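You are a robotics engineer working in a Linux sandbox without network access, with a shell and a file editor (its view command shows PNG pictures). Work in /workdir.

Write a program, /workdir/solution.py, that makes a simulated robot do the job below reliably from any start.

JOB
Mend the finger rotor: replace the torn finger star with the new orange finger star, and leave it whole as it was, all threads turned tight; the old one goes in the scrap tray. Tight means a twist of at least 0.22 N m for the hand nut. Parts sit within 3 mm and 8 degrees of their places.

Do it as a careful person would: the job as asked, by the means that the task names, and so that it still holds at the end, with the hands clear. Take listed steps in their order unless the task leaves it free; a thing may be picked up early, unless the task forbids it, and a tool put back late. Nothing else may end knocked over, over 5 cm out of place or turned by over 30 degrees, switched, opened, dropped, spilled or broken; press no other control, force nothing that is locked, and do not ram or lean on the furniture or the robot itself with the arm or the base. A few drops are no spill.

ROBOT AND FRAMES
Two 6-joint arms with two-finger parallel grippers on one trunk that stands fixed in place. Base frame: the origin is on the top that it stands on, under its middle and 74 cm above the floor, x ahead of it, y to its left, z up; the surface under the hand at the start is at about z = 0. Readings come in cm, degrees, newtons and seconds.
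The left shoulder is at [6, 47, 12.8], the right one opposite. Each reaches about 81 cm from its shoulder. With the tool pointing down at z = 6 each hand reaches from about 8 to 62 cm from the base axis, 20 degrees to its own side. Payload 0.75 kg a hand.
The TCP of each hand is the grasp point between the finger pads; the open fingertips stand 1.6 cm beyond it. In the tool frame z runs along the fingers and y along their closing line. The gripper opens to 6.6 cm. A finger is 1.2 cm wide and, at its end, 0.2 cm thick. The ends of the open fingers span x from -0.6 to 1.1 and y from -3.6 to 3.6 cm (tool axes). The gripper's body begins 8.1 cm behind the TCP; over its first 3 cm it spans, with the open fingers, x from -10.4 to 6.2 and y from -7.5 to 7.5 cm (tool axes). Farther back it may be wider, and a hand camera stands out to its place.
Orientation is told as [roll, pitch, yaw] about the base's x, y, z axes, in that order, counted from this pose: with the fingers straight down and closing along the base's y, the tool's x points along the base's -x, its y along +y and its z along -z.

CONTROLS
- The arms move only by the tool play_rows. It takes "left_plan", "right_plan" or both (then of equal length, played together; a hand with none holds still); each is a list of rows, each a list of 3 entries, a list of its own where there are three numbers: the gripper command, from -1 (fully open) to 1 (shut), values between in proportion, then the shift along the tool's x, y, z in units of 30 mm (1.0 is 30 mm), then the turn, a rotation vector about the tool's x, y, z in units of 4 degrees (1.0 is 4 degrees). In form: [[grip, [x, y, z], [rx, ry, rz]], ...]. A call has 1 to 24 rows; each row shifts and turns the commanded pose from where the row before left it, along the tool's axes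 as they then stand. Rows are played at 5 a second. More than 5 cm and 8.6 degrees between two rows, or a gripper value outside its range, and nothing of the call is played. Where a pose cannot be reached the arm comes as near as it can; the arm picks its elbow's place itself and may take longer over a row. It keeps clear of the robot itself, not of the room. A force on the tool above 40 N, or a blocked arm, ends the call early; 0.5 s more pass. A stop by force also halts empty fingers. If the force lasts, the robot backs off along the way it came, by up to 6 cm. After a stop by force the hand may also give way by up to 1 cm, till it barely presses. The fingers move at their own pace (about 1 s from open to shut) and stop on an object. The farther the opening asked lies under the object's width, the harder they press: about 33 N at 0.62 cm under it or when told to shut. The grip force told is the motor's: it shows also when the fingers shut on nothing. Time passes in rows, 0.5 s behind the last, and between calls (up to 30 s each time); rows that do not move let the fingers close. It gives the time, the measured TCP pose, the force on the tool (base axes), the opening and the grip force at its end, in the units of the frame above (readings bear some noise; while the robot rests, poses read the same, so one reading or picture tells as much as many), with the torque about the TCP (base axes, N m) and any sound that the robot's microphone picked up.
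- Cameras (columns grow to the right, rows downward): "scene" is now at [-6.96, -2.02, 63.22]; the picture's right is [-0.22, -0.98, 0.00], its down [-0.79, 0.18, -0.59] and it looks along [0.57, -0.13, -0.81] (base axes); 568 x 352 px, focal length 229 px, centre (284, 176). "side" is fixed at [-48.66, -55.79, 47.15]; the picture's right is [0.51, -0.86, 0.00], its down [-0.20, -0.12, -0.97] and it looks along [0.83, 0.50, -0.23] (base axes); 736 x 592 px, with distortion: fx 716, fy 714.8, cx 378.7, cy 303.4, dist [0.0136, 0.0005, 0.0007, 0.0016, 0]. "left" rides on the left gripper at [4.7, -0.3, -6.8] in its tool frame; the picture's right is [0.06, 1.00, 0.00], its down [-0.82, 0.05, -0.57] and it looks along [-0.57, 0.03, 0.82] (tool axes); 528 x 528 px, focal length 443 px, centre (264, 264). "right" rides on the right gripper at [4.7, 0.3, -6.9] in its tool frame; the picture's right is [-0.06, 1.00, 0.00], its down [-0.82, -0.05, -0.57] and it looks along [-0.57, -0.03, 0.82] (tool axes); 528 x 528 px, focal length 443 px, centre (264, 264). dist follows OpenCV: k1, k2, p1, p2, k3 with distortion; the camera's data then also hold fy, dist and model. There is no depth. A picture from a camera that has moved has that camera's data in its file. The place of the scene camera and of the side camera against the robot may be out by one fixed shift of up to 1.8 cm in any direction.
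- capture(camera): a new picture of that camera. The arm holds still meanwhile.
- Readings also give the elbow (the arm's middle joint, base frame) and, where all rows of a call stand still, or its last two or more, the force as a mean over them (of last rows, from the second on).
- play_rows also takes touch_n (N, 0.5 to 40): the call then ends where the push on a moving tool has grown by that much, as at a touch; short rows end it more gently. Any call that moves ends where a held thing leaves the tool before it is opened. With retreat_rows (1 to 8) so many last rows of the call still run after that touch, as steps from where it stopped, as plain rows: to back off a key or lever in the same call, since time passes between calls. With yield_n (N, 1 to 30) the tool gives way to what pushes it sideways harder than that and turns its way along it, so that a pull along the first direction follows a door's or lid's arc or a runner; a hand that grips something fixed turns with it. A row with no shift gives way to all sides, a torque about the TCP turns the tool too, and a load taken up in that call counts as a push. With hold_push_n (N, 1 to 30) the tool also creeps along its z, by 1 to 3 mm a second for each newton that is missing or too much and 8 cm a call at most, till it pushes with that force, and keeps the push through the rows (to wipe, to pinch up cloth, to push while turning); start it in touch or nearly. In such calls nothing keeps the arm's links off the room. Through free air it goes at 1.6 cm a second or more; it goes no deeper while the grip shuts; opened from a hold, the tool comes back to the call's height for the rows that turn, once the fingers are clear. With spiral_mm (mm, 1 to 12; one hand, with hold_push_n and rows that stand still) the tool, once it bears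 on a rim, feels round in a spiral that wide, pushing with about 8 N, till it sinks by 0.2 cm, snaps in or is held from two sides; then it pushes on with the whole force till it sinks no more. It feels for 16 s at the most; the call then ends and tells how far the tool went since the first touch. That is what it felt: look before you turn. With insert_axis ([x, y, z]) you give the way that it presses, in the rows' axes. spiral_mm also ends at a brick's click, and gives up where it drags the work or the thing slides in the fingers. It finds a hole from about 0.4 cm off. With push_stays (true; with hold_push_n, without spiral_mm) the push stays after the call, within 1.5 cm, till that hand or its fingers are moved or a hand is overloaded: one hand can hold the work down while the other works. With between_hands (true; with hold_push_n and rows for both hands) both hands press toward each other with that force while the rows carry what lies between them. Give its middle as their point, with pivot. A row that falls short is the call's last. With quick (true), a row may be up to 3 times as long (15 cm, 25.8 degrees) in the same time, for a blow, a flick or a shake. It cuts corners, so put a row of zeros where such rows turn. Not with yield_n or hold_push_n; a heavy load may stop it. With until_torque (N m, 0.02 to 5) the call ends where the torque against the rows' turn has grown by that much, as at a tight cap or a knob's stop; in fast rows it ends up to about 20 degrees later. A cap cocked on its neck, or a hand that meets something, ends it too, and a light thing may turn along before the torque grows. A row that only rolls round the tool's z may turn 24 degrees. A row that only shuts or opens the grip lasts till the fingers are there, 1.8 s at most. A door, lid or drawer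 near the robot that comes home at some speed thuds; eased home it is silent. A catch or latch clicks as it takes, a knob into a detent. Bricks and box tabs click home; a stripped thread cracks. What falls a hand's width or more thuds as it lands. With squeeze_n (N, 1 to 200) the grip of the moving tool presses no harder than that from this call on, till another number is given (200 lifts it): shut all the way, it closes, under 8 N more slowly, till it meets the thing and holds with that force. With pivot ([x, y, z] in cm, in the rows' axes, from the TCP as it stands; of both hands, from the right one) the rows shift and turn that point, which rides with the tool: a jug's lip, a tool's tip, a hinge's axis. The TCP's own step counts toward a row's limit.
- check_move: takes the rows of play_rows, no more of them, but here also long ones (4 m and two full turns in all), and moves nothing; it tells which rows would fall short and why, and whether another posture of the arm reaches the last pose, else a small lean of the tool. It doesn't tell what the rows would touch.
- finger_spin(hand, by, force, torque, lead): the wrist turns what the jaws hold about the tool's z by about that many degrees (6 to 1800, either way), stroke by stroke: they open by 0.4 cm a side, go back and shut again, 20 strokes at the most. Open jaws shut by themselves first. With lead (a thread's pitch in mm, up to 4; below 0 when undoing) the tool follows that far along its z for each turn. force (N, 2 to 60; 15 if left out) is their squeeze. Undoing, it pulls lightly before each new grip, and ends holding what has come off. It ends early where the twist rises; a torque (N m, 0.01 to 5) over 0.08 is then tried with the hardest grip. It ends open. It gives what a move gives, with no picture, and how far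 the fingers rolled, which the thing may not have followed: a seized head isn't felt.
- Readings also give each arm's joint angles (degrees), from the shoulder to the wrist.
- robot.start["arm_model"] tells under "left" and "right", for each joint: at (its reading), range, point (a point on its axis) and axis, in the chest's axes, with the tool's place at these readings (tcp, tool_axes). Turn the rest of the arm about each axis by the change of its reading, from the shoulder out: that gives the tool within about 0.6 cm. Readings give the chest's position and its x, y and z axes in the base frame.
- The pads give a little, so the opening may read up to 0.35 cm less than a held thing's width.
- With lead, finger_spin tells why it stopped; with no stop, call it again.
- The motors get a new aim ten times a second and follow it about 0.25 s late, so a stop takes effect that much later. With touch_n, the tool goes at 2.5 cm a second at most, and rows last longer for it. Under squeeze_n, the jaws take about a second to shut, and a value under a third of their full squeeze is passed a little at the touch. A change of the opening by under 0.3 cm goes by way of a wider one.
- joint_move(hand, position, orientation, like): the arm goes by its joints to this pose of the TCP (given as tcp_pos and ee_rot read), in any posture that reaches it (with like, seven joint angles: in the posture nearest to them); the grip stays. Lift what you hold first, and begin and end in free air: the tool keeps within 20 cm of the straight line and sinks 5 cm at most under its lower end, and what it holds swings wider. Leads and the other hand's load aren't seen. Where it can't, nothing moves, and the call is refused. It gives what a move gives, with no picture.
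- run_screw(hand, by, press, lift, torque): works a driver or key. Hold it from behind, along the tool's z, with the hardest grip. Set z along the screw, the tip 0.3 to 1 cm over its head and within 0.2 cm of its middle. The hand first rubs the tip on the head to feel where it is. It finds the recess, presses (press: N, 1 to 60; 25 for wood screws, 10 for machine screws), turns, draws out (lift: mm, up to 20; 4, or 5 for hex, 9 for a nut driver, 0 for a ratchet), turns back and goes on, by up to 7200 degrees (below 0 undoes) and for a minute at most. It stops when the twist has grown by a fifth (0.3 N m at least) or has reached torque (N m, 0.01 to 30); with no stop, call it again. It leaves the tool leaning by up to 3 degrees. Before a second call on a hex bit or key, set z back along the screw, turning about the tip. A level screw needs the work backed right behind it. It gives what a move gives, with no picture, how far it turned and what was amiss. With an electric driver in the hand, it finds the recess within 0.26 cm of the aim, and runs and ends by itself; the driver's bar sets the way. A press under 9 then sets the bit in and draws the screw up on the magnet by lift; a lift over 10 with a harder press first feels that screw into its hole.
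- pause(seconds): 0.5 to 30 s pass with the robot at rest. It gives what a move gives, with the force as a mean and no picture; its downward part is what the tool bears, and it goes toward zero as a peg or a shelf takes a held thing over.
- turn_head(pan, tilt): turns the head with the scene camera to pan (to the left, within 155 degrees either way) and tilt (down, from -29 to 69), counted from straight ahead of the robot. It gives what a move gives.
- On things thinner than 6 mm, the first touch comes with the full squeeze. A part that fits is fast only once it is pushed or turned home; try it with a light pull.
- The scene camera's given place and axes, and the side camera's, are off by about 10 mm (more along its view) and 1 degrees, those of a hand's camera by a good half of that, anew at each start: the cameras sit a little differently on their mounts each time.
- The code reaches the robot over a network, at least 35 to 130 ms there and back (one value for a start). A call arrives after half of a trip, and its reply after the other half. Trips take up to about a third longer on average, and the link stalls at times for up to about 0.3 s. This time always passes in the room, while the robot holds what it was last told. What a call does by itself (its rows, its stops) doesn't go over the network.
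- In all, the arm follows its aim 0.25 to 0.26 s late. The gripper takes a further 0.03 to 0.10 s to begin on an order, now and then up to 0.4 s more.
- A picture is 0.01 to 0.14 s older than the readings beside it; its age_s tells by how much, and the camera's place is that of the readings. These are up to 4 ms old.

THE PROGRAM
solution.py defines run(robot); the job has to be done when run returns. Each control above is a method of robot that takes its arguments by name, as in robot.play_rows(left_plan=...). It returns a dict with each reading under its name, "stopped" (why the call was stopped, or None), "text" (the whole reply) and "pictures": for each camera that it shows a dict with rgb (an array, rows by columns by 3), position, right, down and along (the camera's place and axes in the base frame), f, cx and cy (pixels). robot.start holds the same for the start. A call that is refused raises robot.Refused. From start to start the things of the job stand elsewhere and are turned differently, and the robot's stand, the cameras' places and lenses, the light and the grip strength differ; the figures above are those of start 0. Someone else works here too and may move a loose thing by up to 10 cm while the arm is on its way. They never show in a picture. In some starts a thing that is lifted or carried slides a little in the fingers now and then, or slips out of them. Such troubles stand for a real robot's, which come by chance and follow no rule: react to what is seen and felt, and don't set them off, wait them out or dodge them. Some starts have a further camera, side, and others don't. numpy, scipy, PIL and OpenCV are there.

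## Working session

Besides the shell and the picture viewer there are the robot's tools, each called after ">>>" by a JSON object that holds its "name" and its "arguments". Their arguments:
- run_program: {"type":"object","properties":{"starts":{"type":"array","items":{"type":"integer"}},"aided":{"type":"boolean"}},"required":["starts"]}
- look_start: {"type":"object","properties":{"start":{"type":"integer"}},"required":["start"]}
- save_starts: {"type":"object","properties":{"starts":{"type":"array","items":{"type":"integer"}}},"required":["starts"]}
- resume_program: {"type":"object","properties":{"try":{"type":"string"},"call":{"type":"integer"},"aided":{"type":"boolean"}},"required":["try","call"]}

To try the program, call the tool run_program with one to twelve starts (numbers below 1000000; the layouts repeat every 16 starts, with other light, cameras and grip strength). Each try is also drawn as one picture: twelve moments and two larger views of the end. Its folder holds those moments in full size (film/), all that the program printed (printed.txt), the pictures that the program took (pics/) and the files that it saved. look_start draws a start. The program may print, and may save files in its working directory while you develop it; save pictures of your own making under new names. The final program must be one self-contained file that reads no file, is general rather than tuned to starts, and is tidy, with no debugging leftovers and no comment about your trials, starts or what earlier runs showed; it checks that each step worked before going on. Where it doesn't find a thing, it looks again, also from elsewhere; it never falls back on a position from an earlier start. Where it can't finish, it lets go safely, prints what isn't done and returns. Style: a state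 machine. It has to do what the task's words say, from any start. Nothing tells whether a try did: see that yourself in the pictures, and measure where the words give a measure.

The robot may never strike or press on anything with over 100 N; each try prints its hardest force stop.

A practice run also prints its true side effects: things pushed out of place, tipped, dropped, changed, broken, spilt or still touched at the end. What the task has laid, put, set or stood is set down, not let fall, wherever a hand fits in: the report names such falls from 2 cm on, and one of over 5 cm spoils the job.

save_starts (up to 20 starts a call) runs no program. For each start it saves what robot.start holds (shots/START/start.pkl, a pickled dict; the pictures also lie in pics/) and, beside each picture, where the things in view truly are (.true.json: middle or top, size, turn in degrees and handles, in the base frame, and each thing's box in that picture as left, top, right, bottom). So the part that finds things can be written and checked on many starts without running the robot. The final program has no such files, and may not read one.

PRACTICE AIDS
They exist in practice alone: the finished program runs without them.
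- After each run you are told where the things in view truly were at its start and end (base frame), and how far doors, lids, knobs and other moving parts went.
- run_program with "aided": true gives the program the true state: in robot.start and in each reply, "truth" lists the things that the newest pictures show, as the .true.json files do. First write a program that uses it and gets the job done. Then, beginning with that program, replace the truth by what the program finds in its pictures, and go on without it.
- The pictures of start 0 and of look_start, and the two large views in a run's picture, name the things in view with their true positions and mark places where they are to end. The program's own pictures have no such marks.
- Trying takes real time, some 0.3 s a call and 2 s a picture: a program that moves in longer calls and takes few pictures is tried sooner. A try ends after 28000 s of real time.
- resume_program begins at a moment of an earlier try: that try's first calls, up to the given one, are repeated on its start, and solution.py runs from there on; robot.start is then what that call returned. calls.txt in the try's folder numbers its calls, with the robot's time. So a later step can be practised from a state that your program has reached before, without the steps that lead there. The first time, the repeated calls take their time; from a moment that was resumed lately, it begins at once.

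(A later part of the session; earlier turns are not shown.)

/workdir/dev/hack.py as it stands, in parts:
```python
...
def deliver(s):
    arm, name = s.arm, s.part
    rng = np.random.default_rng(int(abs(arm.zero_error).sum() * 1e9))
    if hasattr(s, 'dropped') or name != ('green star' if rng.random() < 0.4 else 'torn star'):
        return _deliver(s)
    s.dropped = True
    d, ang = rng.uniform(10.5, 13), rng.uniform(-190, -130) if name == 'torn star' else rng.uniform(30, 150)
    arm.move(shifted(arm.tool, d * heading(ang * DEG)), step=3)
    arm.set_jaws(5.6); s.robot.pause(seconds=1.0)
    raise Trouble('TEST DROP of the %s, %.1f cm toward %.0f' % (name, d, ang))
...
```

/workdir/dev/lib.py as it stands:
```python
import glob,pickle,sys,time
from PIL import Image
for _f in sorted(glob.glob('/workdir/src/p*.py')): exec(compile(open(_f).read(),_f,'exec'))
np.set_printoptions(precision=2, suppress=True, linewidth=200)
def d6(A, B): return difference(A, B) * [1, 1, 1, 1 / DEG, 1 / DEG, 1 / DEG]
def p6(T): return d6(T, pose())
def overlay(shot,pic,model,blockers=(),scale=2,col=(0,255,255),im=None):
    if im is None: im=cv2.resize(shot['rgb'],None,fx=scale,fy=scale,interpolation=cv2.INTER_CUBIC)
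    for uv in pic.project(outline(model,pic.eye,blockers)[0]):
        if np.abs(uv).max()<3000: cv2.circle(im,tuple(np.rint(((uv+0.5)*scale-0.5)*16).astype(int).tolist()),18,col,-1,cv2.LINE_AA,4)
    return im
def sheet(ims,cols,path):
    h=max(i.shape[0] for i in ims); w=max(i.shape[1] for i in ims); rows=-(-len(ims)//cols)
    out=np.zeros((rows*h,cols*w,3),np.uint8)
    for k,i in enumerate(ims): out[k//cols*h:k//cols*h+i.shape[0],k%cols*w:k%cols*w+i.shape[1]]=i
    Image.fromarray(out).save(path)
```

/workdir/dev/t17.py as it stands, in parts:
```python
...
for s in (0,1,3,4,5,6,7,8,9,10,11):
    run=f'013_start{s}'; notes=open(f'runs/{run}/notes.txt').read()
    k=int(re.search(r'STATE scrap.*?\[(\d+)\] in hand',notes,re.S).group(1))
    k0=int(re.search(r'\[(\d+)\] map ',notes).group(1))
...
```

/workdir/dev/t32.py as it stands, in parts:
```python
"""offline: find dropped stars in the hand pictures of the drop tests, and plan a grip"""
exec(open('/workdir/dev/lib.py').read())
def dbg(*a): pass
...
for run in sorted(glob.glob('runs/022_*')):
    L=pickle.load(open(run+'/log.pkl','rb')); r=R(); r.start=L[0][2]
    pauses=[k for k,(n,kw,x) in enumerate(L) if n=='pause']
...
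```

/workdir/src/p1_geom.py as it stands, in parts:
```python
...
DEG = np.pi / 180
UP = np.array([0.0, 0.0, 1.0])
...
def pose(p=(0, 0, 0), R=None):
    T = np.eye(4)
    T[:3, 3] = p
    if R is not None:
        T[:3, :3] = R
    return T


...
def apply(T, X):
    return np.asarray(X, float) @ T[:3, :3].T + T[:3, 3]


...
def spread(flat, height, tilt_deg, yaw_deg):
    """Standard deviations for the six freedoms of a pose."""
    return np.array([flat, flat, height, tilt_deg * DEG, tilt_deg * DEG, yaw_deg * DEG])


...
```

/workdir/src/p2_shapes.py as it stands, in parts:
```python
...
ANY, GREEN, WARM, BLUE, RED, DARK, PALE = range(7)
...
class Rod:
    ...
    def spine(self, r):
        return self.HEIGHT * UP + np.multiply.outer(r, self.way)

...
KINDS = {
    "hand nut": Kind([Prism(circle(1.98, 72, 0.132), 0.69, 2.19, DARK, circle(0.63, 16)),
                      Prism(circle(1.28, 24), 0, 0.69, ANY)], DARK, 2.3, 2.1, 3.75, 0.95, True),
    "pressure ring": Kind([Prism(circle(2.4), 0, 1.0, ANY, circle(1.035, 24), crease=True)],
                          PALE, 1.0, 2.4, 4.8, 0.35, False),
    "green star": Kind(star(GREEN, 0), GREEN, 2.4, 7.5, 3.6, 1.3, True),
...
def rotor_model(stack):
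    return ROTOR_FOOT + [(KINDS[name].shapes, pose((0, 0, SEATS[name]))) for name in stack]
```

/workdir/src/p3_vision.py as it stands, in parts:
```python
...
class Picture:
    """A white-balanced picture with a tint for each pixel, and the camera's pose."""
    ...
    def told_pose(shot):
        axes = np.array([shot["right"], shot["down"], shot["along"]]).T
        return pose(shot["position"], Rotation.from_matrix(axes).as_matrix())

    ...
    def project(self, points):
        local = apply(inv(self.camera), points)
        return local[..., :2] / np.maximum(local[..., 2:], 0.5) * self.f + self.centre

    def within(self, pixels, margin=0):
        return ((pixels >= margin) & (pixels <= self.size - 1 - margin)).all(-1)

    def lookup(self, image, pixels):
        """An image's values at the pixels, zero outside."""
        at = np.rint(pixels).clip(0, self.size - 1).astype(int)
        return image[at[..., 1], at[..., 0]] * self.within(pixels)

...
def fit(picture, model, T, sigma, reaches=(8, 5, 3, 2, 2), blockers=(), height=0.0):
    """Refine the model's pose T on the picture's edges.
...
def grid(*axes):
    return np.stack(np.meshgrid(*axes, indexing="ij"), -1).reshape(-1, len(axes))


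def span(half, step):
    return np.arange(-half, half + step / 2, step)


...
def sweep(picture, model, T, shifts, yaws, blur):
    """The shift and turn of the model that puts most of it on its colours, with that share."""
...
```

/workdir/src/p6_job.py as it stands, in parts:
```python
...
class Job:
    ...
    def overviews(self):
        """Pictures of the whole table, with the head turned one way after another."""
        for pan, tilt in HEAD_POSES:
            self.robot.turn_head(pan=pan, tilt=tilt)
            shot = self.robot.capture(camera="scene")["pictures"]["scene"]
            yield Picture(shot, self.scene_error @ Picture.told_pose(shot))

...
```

```bash
cd /workdir; cat > dev/t33.py <<'E'
"""which fingers of the torn star are whole, in the rotor's frame, and how long the stubs are"""
exec(open('/workdir/dev/lib.py').read())
import re
for run in sorted(glob.glob('runs/01[589]_*')):
    m=[l for l in open(run+'/notes.txt') if 'on shaft torn star' in l]
    if not m: continue
    k=int(re.match(r'\[(\d+)\]',m[0])[1]); L=pickle.load(open(run+'/log.pkl','rb')); shot=L[k][2]['pictures']['left']
    pic=Picture(shot,Picture.told_pose(shot)); R=pose((23.5,0 if '_start211' in run or 'start227' in run or 'start35' in run or 'start19' in run else 5,0))
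    model=rotor_model(['torn star'])
    _,T=sweep(pic,model,R,grid(span(3,.3),span(3,.3),span(1,1)),span(8,4)*DEG,2); f=fit(pic,model,T,spread(2,2,4,6),(14,10,7,5,3,2,2),(),12)
    out=[]
    for rod in KINDS['torn star'].shapes[1:]:
        r=np.arange(2.2,7.4,.1); px=pic.project(apply(f.pose@pose(11*UP),rod.spine(r))); col=np.stack([pic.lookup(pic.rgb[...,c],px) for c in range(3)],1)
        ok=(pic.lookup(pic.tint,px)==WARM)&(col[:,0]<1.35); bad=np.flatnonzero(~ok&pic.within(px)); out.append('%.1f'%(r[bad[0]] if len(bad) else 7.5))
    print(run[5:],'%.2f'%f.quality,out)
E
python3 dev/t33.py; for s in 5 6; do grep -v '   \. ' runs/023_start$s/notes.txt | grep -B1 -A9 "True rated" | cut -c1-170 | head -14; echo; done
```

```text
015_start13 0.80 ['7.5', '7.5', '3.5', '7.5', '2.2', '2.2']
015_start16 0.80 ['7.5', '7.5', '3.5', '7.5', '2.2', '2.2']
015_start17 0.78 ['7.5', '7.5', '3.4', '7.5', '2.2', '2.2']
015_start20 0.80 ['7.5', '7.5', '3.4', '7.5', '7.5', '2.2']
015_start22 0.82 ['7.5', '7.5', '3.4', '7.5', '2.2', '2.2']
015_start23 0.81 ['7.5', '7.5', '7.5', '7.5', '2.2', '2.2']
015_start24 0.79 ['7.5', '7.5', '7.5', '7.5', '2.2', '3.5']
015_start25 0.79 ['7.5', '7.5', '3.4', '7.5', '2.2', '2.2']
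018_start202 0.81 ['7.5', '7.5', '3.5', '7.5', '2.2', '2.2']
018_start206 0.81 ['7.5', '7.5', '3.4', '7.5', '7.5', '2.2']
018_start211 0.79 ['7.5', '7.5', '3.5', '7.5', '2.2', '2.2']
018_start213 0.81 ['7.5', '7.5', '3.5', '7.5', '2.2', '3.6']
018_start217 0.79 ['7.5', '7.5', '7.5', '7.5', '7.5', '2.2']
018_start218 0.82 ['7.5', '7.5', '7.5', '7.5', '7.5', '2.2']
018_start222 0.82 ['7.5', '7.5', '3.5', '7.5', '7.5', '2.2']
018_start227 0.81 ['7.5', '7.5', '3.4', '7.5', '2.2', '2.2']
018_start236 0.81 ['7.5', '7.5', '3.4', '7.5', '2.2', '2.2']
019_start218 0.83 ['7.5', '7.5', '7.5', '7.5', '7.5', '2.2']
019_start226 0.81 ['7.5', '7.5', '7.5', '7.5', '2.2', '3.6']
019_start32 0.79 ['7.5', '7.5', '7.5', '7.5', '7.5', '2.2']
019_start35 0.80 ['7.5', '7.5', '7.5', '7.5', '7.5', '2.2']
019_start36 0.80 ['7.5', '7.5', '7.5', '7.5', '2.2', '2.2']
019_start37 0.80 ['7.5', '7.5', '7.5', '7.5', '2.2', '3.5']
019_start38 0.80 ['7.5', '7.5', '7.5', '7.5', '7.5', '2.2']
019_start39 0.81 ['7.5', '7.5', '7.5', '7.5', '2.2', '2.2']
019_start48 0.81 ['7.5', '7.5', '3.5', '7.5', '2.2', '2.2']
[290] STATE pick_up green star left
[290] grip left True rated -1.4 lean 15
[294] on table green star ['0.87/78', '0.67/56', '0.80/71', '0.50/46'] [14.52 10.74  0.8  -8.35 -4.37 51.79] [([13.9, 10.8, 2.0], -38.0, 9)]
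[296] on table green star ['0.83/43'] [14.56 10.77  0.77 -8.46 -4.38 51.94] [([13.9, 10.8, 2.0], -38.0, 9)]
[302] in hand green star ['0.57', '0.52', '0.38', '0.62'] 15 [-0.   -0.11 -0.98 11.41  6.46 -1.47] sits [5.66 0.1  3.52] 20.3 [([9.8, 13.4, 6.3], -39.0, 9)]
[302] STATE deliver green star left
[302] STATE park green star left
[307] in hand green star ['0.62'] 15 [-0.02  0.01 -0.01 -0.14 -0.03  0.14] sits [5.66 0.08 3.53] 20.5 [([37.5, 33.7, 6.0], 123.0, 13)]
[308] lowered [ 0.1  -0.06  0.68  0.05  0.14  0.26]
[311] touched [0.09 0.02 0.5  0.45 0.13 0.06]
[314] on table green star ['0.97/101', '0.97/101'] [  37.9    33.83    0.13   -0.13    0.12 -147.64] [([37.5, 34.0, 1.2], 123.0, 0)]
```

```bash
cd /workdir && cmp solution.py dev/final_v6.py && echo same && wc -l solution.py && ls runs | tail -30 && ls dev && wc -l src/*
```

```text
same
1850 solution.py
019_start38
019_start39
019_start48
020_start38
021_start100
021_start101
021_start102
021_start103
021_start104
021_start105
021_start106
021_start107
021_start108
021_start109
021_start110
021_start111
022_start0
022_start1
022_start2
022_start4
022_start5
022_start6
022_start7
022_start8
023_start0
023_start104
023_start2
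023_start5
023_start6
023_start7
base.py
build.sh
bundle.py
common.py
d1.pkl
d2.pkl
e1.py
e2.py
e3.py
e4.py
e5.py
e6.py
final.sh
final_v6.py
hack.py
harness.py
hover.pkl
kin.py
lib.py
lint.py
mont.py
moved.py
replay.py
src_v1
src_v2
src_v3
src_v4
src_v5
src_v6
t1.py
t10.py
t11.py
t12.py
t13.py
t14.py
t15.py
t16.py
t17.py
t18.py
t19.py
t2.py
t20.py
t21.py
t22.py
t23.py
t24.py
t25.py
t26.py
t27.py
t28.py
t29.py
t3.py
t30.py
t31.py
t32.py
t33.py
t4.py
t5.py
t6.py
t7.py
t8.py
t9.py
vis0.py
  106 src/p1_geom.py
  212 src/p2_shapes.py
  196 src/p3_vision.py
  133 src/p3b_find.py
  345 src/p4_arm.py
  311 src/p5_bench.py
  623 src/p6_job.py
 1926 total
```

```bash
cd /workdir && cat src/p6_job.py
```

```text
# ---------------------------------------------------------------------- job

ROUGH, FINE = spread(0.15, 0.2, 1.0, 1.5), spread(0.07, 0.25, 0.6, 1.0)
NUT = "hand nut"
TIGHTENING, ENOUGH_TIGHTENING = 0.45, 0.33  # N m as read, which includes the wrist's own friction
CLEAR_OF_SHAFT = SHAFT_TOP + 4.7
MOST_STEPS, MOST_TROUBLES = 200, 14
HEAD_POSES = ((0, 60), (-25, 55), (25, 55))

# Views of the rotor: the TCP's distance from it, its height, and its heading against the arm's own.
TOURS = {"right": ((16, 25, 0), (22, 11, 10), (8.5, 24.5, -45), (11, 24.5, 50)),
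         "left": ((16, 25, 0), (22, 11, -20), (7, 25, -80), (5, 24.5, 95), (6, 25, 7))}
SPARE_VIEWS = ((22, 15, 0), (14, 24, -25), (14, 24, 30))


def view_of(arm, T, distance, height, aside_deg):
    """A pose of the hand from which its camera looks toward T."""
    yaw = arm.chain.bearing(T[:3, 3]) + aside_deg * DEG
    return at_height(tool_down(T[:3, 3] - distance * heading(yaw), yaw), height)


def measure(picture, name, T, sigma, blockers=()):
    """The fit of a part that lies about so."""
    kind = KINDS[name]
    return best_fit(fit(picture, [(kind.shapes, pose())], T @ upright((0, 0, 0), yaw * DEG), sigma,
                        (14, 10, 7, 5, 3, 2, 2), blockers, kind.height / 2)
                    for yaw in ((0, -20, 20) if name == NUT else (0,)))


def nearest(poses, T):
    """Of the poses the one that is turned and shifted least against T, if there is one."""
    return min(poses, key=lambda S: np.linalg.norm(difference(S, T) / spread(1, 1, 3, 3)), default=None)


def sits_askew(arm):
    """Whether the load is too far out of line with the hand to go on the shaft."""
    most_offset, most_tilt = (0.4, 4.5) if arm.load == NUT else (0.9, 7)
    return np.hypot(*arm.in_hand[:2, 3]) > most_offset or np.linalg.norm(lean_of(arm.in_hand)) > most_tilt * DEG


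class Job:
    """The state machine. Each state is a method that gives the next one."""

    def __init__(self, robot):
        self.robot, self.left, self.right = robot, Arm(robot, "left"), Arm(robot, "right")
        self.arms = [self.left, self.right]
        self.bench, self.scene_error = Bench(self.arms), pose()
        self.arm = self.part = None  # the arm at work, and the part that it deals with
        self.top_height = SEATS[NUT]  # of the underside of the top part on the shaft
        self.handed_over, self.troubled = set(), set()
        self.tight = self.needs_new_grip = False
        self.troubles = 0

    def run(self):
        state, steps = self.survey, 0
        while state and steps < MOST_STEPS and self.troubles < MOST_TROUBLES:
            state, steps = self.attempt(state), steps + 1
        if state:
            self.give_up()

    def attempt(self, state):
        dbg('STATE', state.__name__, self.part, self.arm and self.arm.side)  #D
        try:
            return state()
        except (Trouble, self.robot.Refused) as trouble:
            print(f"{state.__name__}: {trouble}")
            dbg('TROUBLE', trouble)  #D
            self.troubles += 1
            return self.recover

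    def give_up(self):
        """Put down what the hand holds, stand clear and say what is left to do."""
        bench = self.bench
        if bench.tray is not None:
            self.attempt(self.recover)
            if self.arm.load:
                self.attempt(self.park)
        if bench.rotor is not None:
            self.attempt(self.stand_aside)
        if self.arm and self.arm.load:
            self.attempt(self.abandon_load)
        undone = [f"the {name} is not on the rotor" for name in MENDED if name not in bench.stack]
        if not bench.in_tray("torn star"):
            undone.append("the torn star is not in the scrap tray")
        if not self.tight:
            undone.append(f"the {NUT} has not been turned tight")
        print("Not done:", "; ".join(undone) or "the last look over the table")

    # ---- seeing

    def overviews(self):
        """Pictures of the whole table, with the head turned one way after another."""
        for pan, tilt in HEAD_POSES:
            self.robot.turn_head(pan=pan, tilt=tilt)
            shot = self.robot.capture(camera="scene")["pictures"]["scene"]
            yield Picture(shot, self.scene_error @ Picture.told_pose(shot))

    def spot(self, what, finder):
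        """What the finder makes of the first overview that shows the thing, and that picture."""
        for picture in self.overviews():
            found = finder(picture)
            if found is not None:
                return found, picture
        raise Trouble(f"the {what} is not in sight")

    def look_over(self):
        """Stand both arms aside, and find the tray and whatever else stands about. Gives the picture."""
        bench = self.bench
        self.stand_aside()
        bench.tray, picture = self.spot("scrap tray", find_tray)
        bench.leaflet = find_leaflet(picture)
        bench.map_clutter(picture)
        dbg('look over', p6(bench.tray), bench.leaflet is not None and p6(bench.leaflet), bench.cluttered.sum())  #D
        return picture

    def sight_rotor(self, arm, picture):
        """The rotor's pose as this hand sees it."""
        bench = self.bench
        found = fit(picture, rotor_model(bench.stack), bench.rotor, spread(0.1, 0.1, 0.2, 0.3),
                    blockers=arm.blockers + [(SHAFT, bench.rotor)], height=17)
        dbg('rotor q %.2f' % found.quality, found.count, d6(found.pose @ pose(19 * UP), bench.rotor @ pose(19 * UP)))  #D
        return found.pose if found.quality > 0.5 else bench.rotor

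    def sight_on_shaft(self, arm, name, heights):
        """The pose of a part on the shaft, at about one of the heights, in a new picture of this hand; or None."""
        picture, rotor = arm.look(), self.bench.rotor
        blockers = arm.jaws + [(SHAFT, rotor)]
        found = best_fit(measure(picture, name, rotor @ pose(z * UP), spread(0.1, 0.4, 2, 4), blockers)
                         for z in heights)
        dbg('on shaft', name, 'q %.2f' % found.quality, found.count, d6(found.pose, rotor))  #D
        if found.quality < 0.45:
            return None
        return upright((*self.sight_rotor(arm, picture)[:2, 3], found.pose[2, 3]), yaw_of(found.pose))

    def find_on_shaft(self, name, heights, way=0):
        """Look for a part on the shaft from just over it, from a few sides if need be. Gives its pose, or None."""
        arm, bench = self.use(self.left), self.bench
        arm.open_jaws(open_for(name))
        for view in self.over_shaft([at_height(T, CLEAR_OF_SHAFT) for T in grips_on(name, bench.rotor)], way)[:3]:
            bench.travel(arm, view)
            T = self.sight_on_shaft(arm, name, heights)
            if T is not None:
                return T
        return None

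    def sight_on_table(self, arm, name, expected):
        """The part's pose in a new picture of this hand, or None."""
        bench, picture = self.bench, arm.look()
        blockers = arm.jaws + placed(rotor_model(bench.stack) + [(SHAFT, pose())], bench.rotor)
        places = [expected] + [T for T in likely_places(picture, name, 2) if bench.is_vacant(T, name)]
        if fingers_of(KINDS[name]):
            places += [S for T in places for S in bench.propped(T, picture.eye)]
        fits = [measure(picture, name, T, spread(0.6, 0.15, 1, 6), blockers) for T in places]
        found = max(fits, key=lambda each: each.quality * min(each.count / 40, 1) - apart(each.pose, expected) / 100)
        dbg('on table', name, ['%.2f/%d' % (f.quality, f.count) for f in fits], p6(found.pose), tr(name))  #D
        if found.quality > 0.5 and found.count > 30:
            bench.note_part(name, found.pose, picture)
        else:
            bench.loose[name] = None
        return bench.loose[name]

    def look_toward(self, T):
        """Take a hand to where its camera sees this place on the table. Gives its arm, or None."""
        arms = sorted(self.arms, key=lambda arm: np.linalg.norm(arm.chain.shoulder - T[:3, 3]))
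        for stance, aside, arm in itertools.product(((7, 14), (14, 25)), (0, 50, -50), arms):
            view = view_of(arm, T, *stance, aside)
            if self.bench.can_go(arm, view):
                self.bench.travel(self.use(arm), view)
                return arm
        return None

    def check_load(self, arm):
        """See how the load sits in the jaws, where it may have slid or swung. Gives the picture."""
        name = arm.load
        if not arm.holds:
            raise Trouble(f"the {name} is not in the jaws")
        picture, blockers, fits = arm.look(), arm.jaws + [(SHAFT, self.bench.rotor)], []
        for sunk, swing in ((0, 0), (0.7, 0), (0, 12), (0, -12), (0, 24), (0, -24)):
            T = arm.tool @ twist(np.array([0, 0, sunk, 0, swing * DEG, 0]), 1.2 * UP) @ arm.in_hand
            fits.append(measure(picture, name, T, spread(0.3, 0.3, 3, 3), blockers))
            if fits[-1].quality > 0.6:
                break
        found = best_fit(fits)
        dbg('in hand', name, ['%.2f' % f.quality for f in fits], found.count, d6(found.pose, arm.carried), 'sits', (inv(arm.tool) @ found.pose)[:3, 3], '%.1f' % (np.linalg.norm(lean_of(inv(arm.tool) @ found.pose)) / DEG), tr(name))  #D
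        if found.quality > 0.45:
            arm.in_hand = inv(arm.tool) @ found.pose
        self.needs_new_grip |= found.quality <= 0.45 or sits_askew(arm)
        return picture

    # ---- handling

    def rest(self, arm):
        T = tool_down((*(arm.chain.shoulder[:2] + (24, 0)), 28), 0)
        if apart(arm.tool, T) > 2:
            self.bench.travel(arm, T)

    def stand_aside(self):
        for arm in self.arms:
            self.rest(arm)

    def other(self, arm):
        return self.right if arm is self.left else self.left

    def use(self, arm):
        """Have this arm work, and the other one stand aside."""
        self.rest(self.other(arm))
        self.arm = arm
        return arm

    def over_shaft(self, poses, way=0):
        """The poses that the left hand can take; first those that need little turning, or can turn far that way."""
        arm = self.left
        options = [(arm.chain.guess(T, margin=10 * DEG), T) for T in poses if arm.reaches(T)]
        options = [(way * q[5] if way else abs(q[5] - arm.q[5] / 2), T) for q, T in options if q is not None]
        if not options:
            raise Trouble("the left arm does not reach over the shaft")
        return [T for _, T in sorted(options, key=lambda option: option[0])]

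    def close_on(self, arm, name, T, by_finger=False):
        """Shut the jaws on the part, which lies at T."""
        arm.shut_jaws(FINGER_WIDTH if by_finger else KINDS[name].width)
        if not arm.holds:
            arm.open_jaws(open_for(name))
            raise Trouble(f"the jaws missed the {name}")
        arm.load, arm.in_hand, self.needs_new_grip = name, inv(arm.tool) @ T, False

    def let_go(self, arm):
        """Open the jaws. Gives the pose of what they held."""
        name, T = arm.load, arm.carried
        arm.open_jaws(open_for(name))
        arm.load = None
        return T

    def grip_on_shaft(self, way=0):
        """Look at the top part on the shaft, and grip it with the left hand."""
        arm, name = self.left, self.bench.stack[-1]
        T = self.find_on_shaft(name, [self.top_height], way)
        if T is None:
            raise Trouble(f"the {name} is not seen on the shaft")
        grip = tool_down(T[:3, 3] + (KINDS[name].pinch + Jaw.TIP) * UP, yaw_of(arm.tool))
        if name.endswith("star"):
            grip = nearest(grips_on(name, T), grip)
        arm.move(grip, step=1.2)
        arm.settle(grip, ROUGH, Jaw.TIP)
        self.close_on(arm, name, T)
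        return arm

    def fetch(self, arm, grip, by_finger):
        """Take the part from the table in about that grip, looking again on the way. False if it is not there."""
        bench, name = self.bench, self.part
        arm.open_jaws(open_for(name))
        bench.travel(arm, shifted(grip, 5.5 * UP))
        for rise in (2.6, 0):
            T = self.sight_on_table(arm, name, bench.loose[name])
            expected, grip = grip, None if T is None else nearest(bench.grips(name, T, by_finger), grip)
            if grip is None or apart(grip, expected) > 1.5:
                return False
            arm.move(shifted(grip, rise * UP), step=1.2)
        arm.settle(grip, ROUGH, Jaw.TIP)
        self.close_on(arm, name, T, by_finger)
        way_out = bench.way_out(name, bench.loose.pop(name))
        if way_out.any():
            arm.move(shifted(grip, 0.9 * UP), step=0.5)
            arm.move(shifted(grip, way_out + 0.9 * UP), step=0.8)
        arm.move(shifted(grip, way_out + 4 * UP), step=1.2)
        self.check_load(arm)
        return True

    def lift_off_shaft(self, arm):
        stack = self.bench.stack
        stack.pop()
        self.top_height = SEATS[stack[-1]] if stack else None
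        arm.carry_to(SHAFT_TOP + 1.5, step=0.9)
        self.check_load(arm)

    def offer_to_shaft(self, arm, way=0):
        """Bring the load in line just over the shaft."""
        bench, name = self.bench, arm.load
        above = bench.rotor @ pose((SHAFT_TOP + 1.5) * UP)
        poses = [above @ upright((0, 0, 0), yaw * DEG) @ inv(arm.in_hand) for yaw in range(0, 360, 60)]
        T = self.over_shaft(poses, way)[0]
        turned = inv(above) @ T @ arm.in_hand
        bench.travel(arm, T)
        rotor = self.sight_rotor(arm, self.check_load(arm))
        if self.needs_new_grip:
            raise Trouble(f"the {name} has shifted in the jaws")
        T = shifted(rotor @ turned @ inv(arm.in_hand), (SHAFT_TOP + 0.5) * UP)
        arm.move(T, step=0.6)
        arm.settle(T, FINE, Jaw.TIP + KINDS[name].pinch + 0.5)
        dbg('offered', d6(arm.carried, rotor))  #D

    def hover(self, arm, stand):
        """Carry the load to just over that pose."""
        self.bench.travel(arm, shifted(stand @ inv(arm.in_hand), 4.2 * UP))
        self.check_load(arm)

    def set_down(self, arm, stand):
        """Lower the load into that pose, let go and see that it stands there."""
        bench, name = self.bench, arm.load
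        arm.move(shifted(stand @ inv(arm.in_hand), 0.7 * UP), step=1.0)
        dbg('lowered', d6(arm.carried, stand))  #D
        arm.touch_down(stand[2, 3])
        dbg('touched', d6(arm.carried, stand))  #D
        if arm.carried[2, 3] > stand[2, 3] + 1.3:
            raise Trouble(f"something is in the way of the {name}")
        T = at_height(self.let_go(arm), stand[2, 3])
        bench.note_part(name, T)
        arm.move(shifted(arm.tool, 5.5 * UP), step=2)
        if self.sight_on_table(arm, name, T) is None:
            raise Trouble(f"the {name} is not where it was set down")

    def abandon_load(self):
        """Take the load straight down till it meets whatever is under it, and let go."""
        arm, name = self.arm, self.arm.load
        try:
            while arm.carried[2, 3] > 0.2 and arm.bear(3) < -0.1:
                arm.carry_to(max(arm.carried[2, 3] - 1, 0), step=0.5)
        finally:
            self.bench.note_part(name, self.let_go(arm))
        arm.move(shifted(arm.tool, 8 * UP), step=2)

    def turn_nut(self, arm, angle, step=24 * DEG, **options):
        """Turn the nut on its thread, anticlockwise if positive. Gives whether its torque stopped the turn."""
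        start = arm.q[5]
        stopped = arm.roll(angle, step, **options)
        if stopped and "torque" not in stopped:
            raise Trouble(f"turning the {NUT} was {stopped}")
        self.top_height = np.clip(self.top_height + (arm.q[5] - start) / (2 * np.pi) * PITCH, SEATS[NUT], THREAD_TOP)
        return bool(stopped)

    def regrip_nut(self, arm, way):
        """Open, turn the hand back by whole lobes of the nut and grip again, to go on turning that way."""
        nut = upright((*self.bench.rotor[:2, 3], self.top_height), yaw_of(self.let_go(arm)))
        arm.roll(-way * (abs(arm.roll_room(-way)) // (60 * DEG)) * 60 * DEG)
        arm.take_as_free()
        grip = tool_down(nut[:3, 3] + (KINDS[NUT].pinch + Jaw.TIP) * UP, yaw_of(arm.tool))
        arm.settle(grip, ROUGH, Jaw.TIP, tries=5)
        self.close_on(arm, NUT, nut)

    def wind_up(self, arm):
        """Turn on against the nut's seat in small steps. Gives the greatest torque read."""
        if abs(arm.roll_room(-1)) < 30 * DEG:
            self.regrip_nut(arm, -1)
        most = 0.0
        for _ in range(14):
            arm.roll(-1.5 * DEG)
            arm.play(arm.still(3))
            most = max(most, arm.torque[2])
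            if most >= TIGHTENING or not arm.holds:
                break
        return most

    # ---- states

    def survey(self):
        """Find the rotor in a picture of the whole table."""
        bench = self.bench
        if bench.rotor is not None:
            self.stand_aside()
        T, _ = self.spot("rotor", find_rotor)
        bench.rotor = upright((*T[:2, 3], 0), yaw_of(T))
        return self.calibrate

    def calibrate(self):
        """Learn the arms' and cameras' errors from views of the jaws and of the rotor."""
        bench = self.bench
        calibration = Calibration(self.arms, bench.rotor)
        for arm in (self.right, self.left):
            tour, views_seen, jaws_seen = TOURS[arm.side], 0, False
            for distance, height, aside in tour + SPARE_VIEWS:
                view = view_of(arm, bench.rotor, distance, height, aside)
                if views_seen == len(tour) or (height < 22 and not views_seen) or not bench.can_go(arm, view):
                    continue
                bench.travel(self.use(arm), view)
                picture = arm.look()
                jaws_seen = jaws_seen or calibration.add_jaws(arm, picture)
                views_seen += calibration.add_rotor(arm, picture, is_first=not views_seen)
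                bench.rotor = calibration.rotor
            if views_seen < 3 or not jaws_seen:
                raise Trouble(f"the {arm.side} hand does not see its jaws and the rotor well")
        dbg('cal', p6(bench.rotor), [(a.zero_error / DEG).round(1).tolist() for a in self.arms], 'misfit %.1f' % np.abs(calibration.misfit(calibration.x)).max())  #D
        return self.map_table

    def map_table(self):
        """Bring the scene camera in line with the hands, and find the tray and the new star."""
        bench = self.bench
        self.stand_aside()
        T, picture = self.spot("rotor", find_rotor)
        found = fit(picture, rotor_model(TORN), upright(T[:3, 3], yaw_of(bench.rotor)),
                    spread(1.5, 1.5, 1, 1), (3, 2, 2), height=8)
        self.scene_error = bench.rotor @ inv(found.pose) @ self.scene_error
        places = [T for T in likely_places(self.look_over(), "new star") if apart(T, bench.rotor) > 10]
        bench.loose["new star"] = None
        if places:
            bench.note_part("new star", places[0])
        dbg('map', [p6(T) for T in places], tr('new star'))  #D
        return self.choose

    def choose(self):
        """Decide which part is next."""
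        bench, stack = self.bench, self.bench.stack
        for name, T in bench.loose.items():
            if T is None:
                self.part = name
                return self.search
        if "torn star" in stack or (stack and stack[-1] != NUT and self.top_height > SEATS[stack[-1]] + 0.25):
            self.part = stack[-1]
            return self.unscrew if self.part == NUT else self.take_off
        if not bench.in_tray("torn star"):
            self.part, T = "torn star", bench.loose["torn star"]
            if stack or bench.is_at_rotor(T) or np.isfinite(bench.best_grip(self.right, self.part, T)[0]):
                return self.pick_up
        if stack != MENDED:
            self.part = MENDED[len(stack)]
            return self.pick_up
        return self.finish if self.tight else self.tighten

    def unscrew(self):
        """Turn the nut stroke by stroke till a light pull takes it off."""
        arm = self.grip_on_shaft(way=1)
        self.tight = False
        for _ in range(14):
            arm.bear(-0.5)
            self.turn_nut(arm, arm.roll_room(1))
            if self.top_height > THREAD_TOP - 0.35 and arm.bear(-3) > 0.25:
                self.lift_off_shaft(arm)
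                return self.deliver
            self.regrip_nut(arm, 1)
        raise Trouble(f"the {NUT} does not come off")

    def take_off(self):
        """Draw the top part off the shaft."""
        if self.part == "torn star":
            self.look_over()
        self.lift_off_shaft(self.grip_on_shaft())
        return self.deliver

    def pick_up(self):
        """Choose a hand and a grip for the part. If another one hems it in, that is moved first."""
        bench, name = self.bench, self.part
        T = bench.loose[name]
        wanted, bonus = self.right if name == "torn star" else self.left, 20 if name in self.handed_over else 2
        for by_finger in (False, True) if tilt_of(T) < 7 * DEG else (True, False):
            rating, grip, arm = max(((*bench.best_grip(arm, name, T, by_finger=by_finger), arm) for arm in self.arms),
                                    key=lambda option: option[0] + bonus * (option[2] is wanted))
            dbg('grip', arm.side, by_finger, 'rated %.1f' % rating, grip is not None and 'lean %.0f' % (np.linalg.norm(lean_of(grip)) / DEG))  #D
            if np.isfinite(rating):
                return self.deliver if self.fetch(self.use(arm), grip, by_finger) else self.choose
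        self.part = bench.in_the_way(name)
        return self.pick_up

    def deliver(self):
        """Decide where the part in the hand goes."""
        if self.part == "torn star":
            return self.scrap if self.arm is self.right else self.hand_over
        if self.arm is self.right:
            return self.hand_over
        if self.bench.stack + [self.part] != MENDED[:len(self.bench.stack) + 1] or self.needs_new_grip:
            return self.park
        return self.screw_on if self.part == NUT else self.mount

    def park(self):
        """Stand the part on the table, on this arm's side of the rotor."""
        bench, arm = self.bench, self.arm
        toward = unit((arm.chain.shoulder + (24, 0, 0) - bench.rotor[:3, 3]) * (1, 1, 0))
        _, stand = bench.free_stand(arm, arm, bench.rotor[:3, 3] + 21 * toward)
        if stand is None:
            raise Trouble(f"there is no free place for the {self.part}")
        self.hover(arm, stand)
        self.set_down(arm, stand)
        return self.choose

    def hand_over(self):
        """Stand the part where the other hand can take it. If the new star is in the way, that one goes first."""
        bench, arm = self.bench, self.arm
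        between = (self.left.chain.shoulder + self.right.chain.shoulder) * (0.5, 0.5, 0)
        rating, stand = bench.free_stand(arm, self.other(arm), between)
        if stand is None or (rating < 1.5 and "new star" in bench.loose):
            return self.park
        self.hover(arm, stand)
        self.set_down(arm, stand)
        self.handed_over.add(self.part)
        return self.choose

    def scrap(self):
        """Lay the torn star in the tray."""
        bench, arm = self.bench, self.arm
        rating, stand = bench.best_stand(arm, None, bench.tray[:3, 3] + TRAY_FLOOR * UP)
        if np.isinf(rating):
            raise Trouble("the hand cannot get into the tray")
        self.hover(arm, stand)
        tray = find_tray(next(self.overviews()))
        dbg('tray under the hand', tray is not None and d6(tray, bench.tray))  #D
        if tray is not None and apart(tray, bench.tray) > 2:
            raise Trouble("the tray is no longer under the hand")
        self.set_down(arm, stand)
        return self.choose

    def mount(self):
        """Slide the part down the shaft to its seat, making sure at each step of the shaft that it goes on."""
        bench, arm, name, seat = self.bench, self.arm, self.part, SEATS[self.part]
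        self.offer_to_shaft(arm)
        in_line = shifted(arm.tool, -arm.carried[2, 3] * UP)
        for height in [z for z in (SHAFT_TOP - 0.7, HEX_TOP - 0.2, HEX_TOP - 1) if z > seat + 0.6] + [seat + 0.4]:
            arm.move(shifted(in_line, height * UP), step=0.5)
            dbg('down to', height, d6(arm.carried, bench.rotor))  #D
            if arm.carried[2, 3] > height + 0.5:
                raise Trouble(f"the {name} catches on the shaft")
        arm.touch_down(seat)
        dbg('seated', seat, d6(arm.carried, bench.rotor))  #D
        if arm.carried[2, 3] > seat + 0.4:
            raise Trouble(f"the {name} does not go down to its seat")
        bench.lose(name, self.let_go(arm))
        arm.move(at_height(in_line, CLEAR_OF_SHAFT), step=2)
        T = self.sight_on_shaft(arm, name, [seat])
        if T is None:
            raise Trouble(f"the {name} is not seen on its seat")
        return self.note_on_shaft(T)

    def note_on_shaft(self, T):
        del self.bench.loose[self.part]
        self.bench.stack.append(self.part)
        self.top_height = T[2, 3]
        return self.choose

    def screw_on(self):
        """Start the nut on its thread, and try it with a light pull."""
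        arm = self.arm
        self.offer_to_shaft(arm, way=-1)
        arm.carry_to(THREAD_TOP, step=0.2)
        arm.bear(3)
        dbg('nut at', d6(arm.carried, self.bench.rotor))  #D
        if arm.carried[2, 3] > THREAD_TOP + 0.2:
            raise Trouble(f"the {NUT} catches on the shaft's tip")
        self.top_height = THREAD_TOP
        binds = self.turn_nut(arm, arm.roll_room(-1), 13 * DEG, until_torque=0.2)
        dbg('nut at', d6(arm.carried, self.bench.rotor))  #D
        if arm.bear(-3) > 0.25:
            raise Trouble(f"the {NUT} has not taken its thread")
        self.bench.stack.append(NUT)
        if binds:
            self.let_go(arm)
            return self.unscrew
        return self.tighten

    def tighten(self):
        """Run the nut down to its seat, slowly at the last, and turn it tight."""
        self.part = NUT
        arm = self.left if self.left.load else self.grip_on_shaft(way=-1)
        for _ in range(16):
            if abs(arm.roll_room(-1)) < 60 * DEG:
                self.regrip_nut(arm, -1)
            arm.bear(0.5)
            step = 24 * DEG if self.top_height > SEATS[NUT] + 0.3 else 4 * DEG
            if self.turn_nut(arm, arm.roll_room(-1), step, until_torque=0.15):
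                torque = self.wind_up(arm)
                dbg('wound up to %.2f' % torque, 'counted %.2f' % self.top_height)  #D
                if torque >= ENOUGH_TIGHTENING:
                    break
        else:
            raise Trouble(f"the {NUT} does not get tight")
        self.let_go(arm)
        arm.move(at_height(arm.tool, CLEAR_OF_SHAFT), step=1.5)
        T = self.sight_on_shaft(arm, NUT, [self.top_height])
        if T is None:
            raise Trouble(f"the {NUT} is not seen on the shaft")
        self.tight = T[2, 3] < SEATS[NUT] + 0.3
        return self.choose if self.tight else self.unscrew

    def search(self):
        """Look for a missing part: on the shaft, where the overview hints at it, and all round the rotor."""
        bench, name = self.bench, self.part
        last = bench.last_seen.get(name)
        if last is not None and apart(last, bench.rotor) < 6:
            T = self.find_on_shaft(name, [SEATS[name], HEX_TOP, THREAD_TOP])
            if T is not None:
                return self.note_on_shaft(T)
        places = likely_places(self.look_over(), name, 8)
        if last is not None:
            places = sorted(places, key=lambda T: apart(T, last))
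            places.insert(1, upright((*last[:2, 3], 0), yaw_of(last)))
        places += [bench.rotor @ pose(12 * heading(angle * DEG)) for angle in range(0, 360, 60)]
        dbg('search', [p6(T)[:2] for T in places])  #D
        for T in places:
            if bench.is_vacant(T, name) and self.look_toward(T) and self.sight_on_table(self.arm, name, T) is not None:
                return self.choose
        raise Trouble(f"the {name} is not to be found")

    def recover(self):
        """Draw the hand back, and see what it still holds and how things stand."""
        bench, arm = self.bench, self.arm
        if bench.tray is None:
            return self.survey
        name = arm.load
        if name in bench.stack:
            self.let_go(arm)
        elif name and not arm.holds:
            bench.lose(name, self.let_go(arm))
        if apart(arm.tool, bench.rotor) < 3:
            arm.move(at_height(arm.tool, CLEAR_OF_SHAFT), step=1.0)
        else:
            arm.move(at_height(arm.tool, min(max(arm.tool[2, 3], 9), arm.chain.ceiling(arm.tool))), step=1.0)
            self.look_over()
        if not arm.load:
            return self.choose
        self.check_load(arm)
        self.needs_new_grip |= name in self.troubled  # at every second trouble with it
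        self.troubled ^= {name}
        return self.deliver

    def finish(self):
        """Stand clear, and see that the tray still has the torn star."""
        self.look_over()
        if not self.bench.in_tray("torn star"):
            return self.choose
        print("The rotor is mended, its nut is tight and the torn star lies in the scrap tray.")
        return None


def run(robot):
    Job(robot).run()
```

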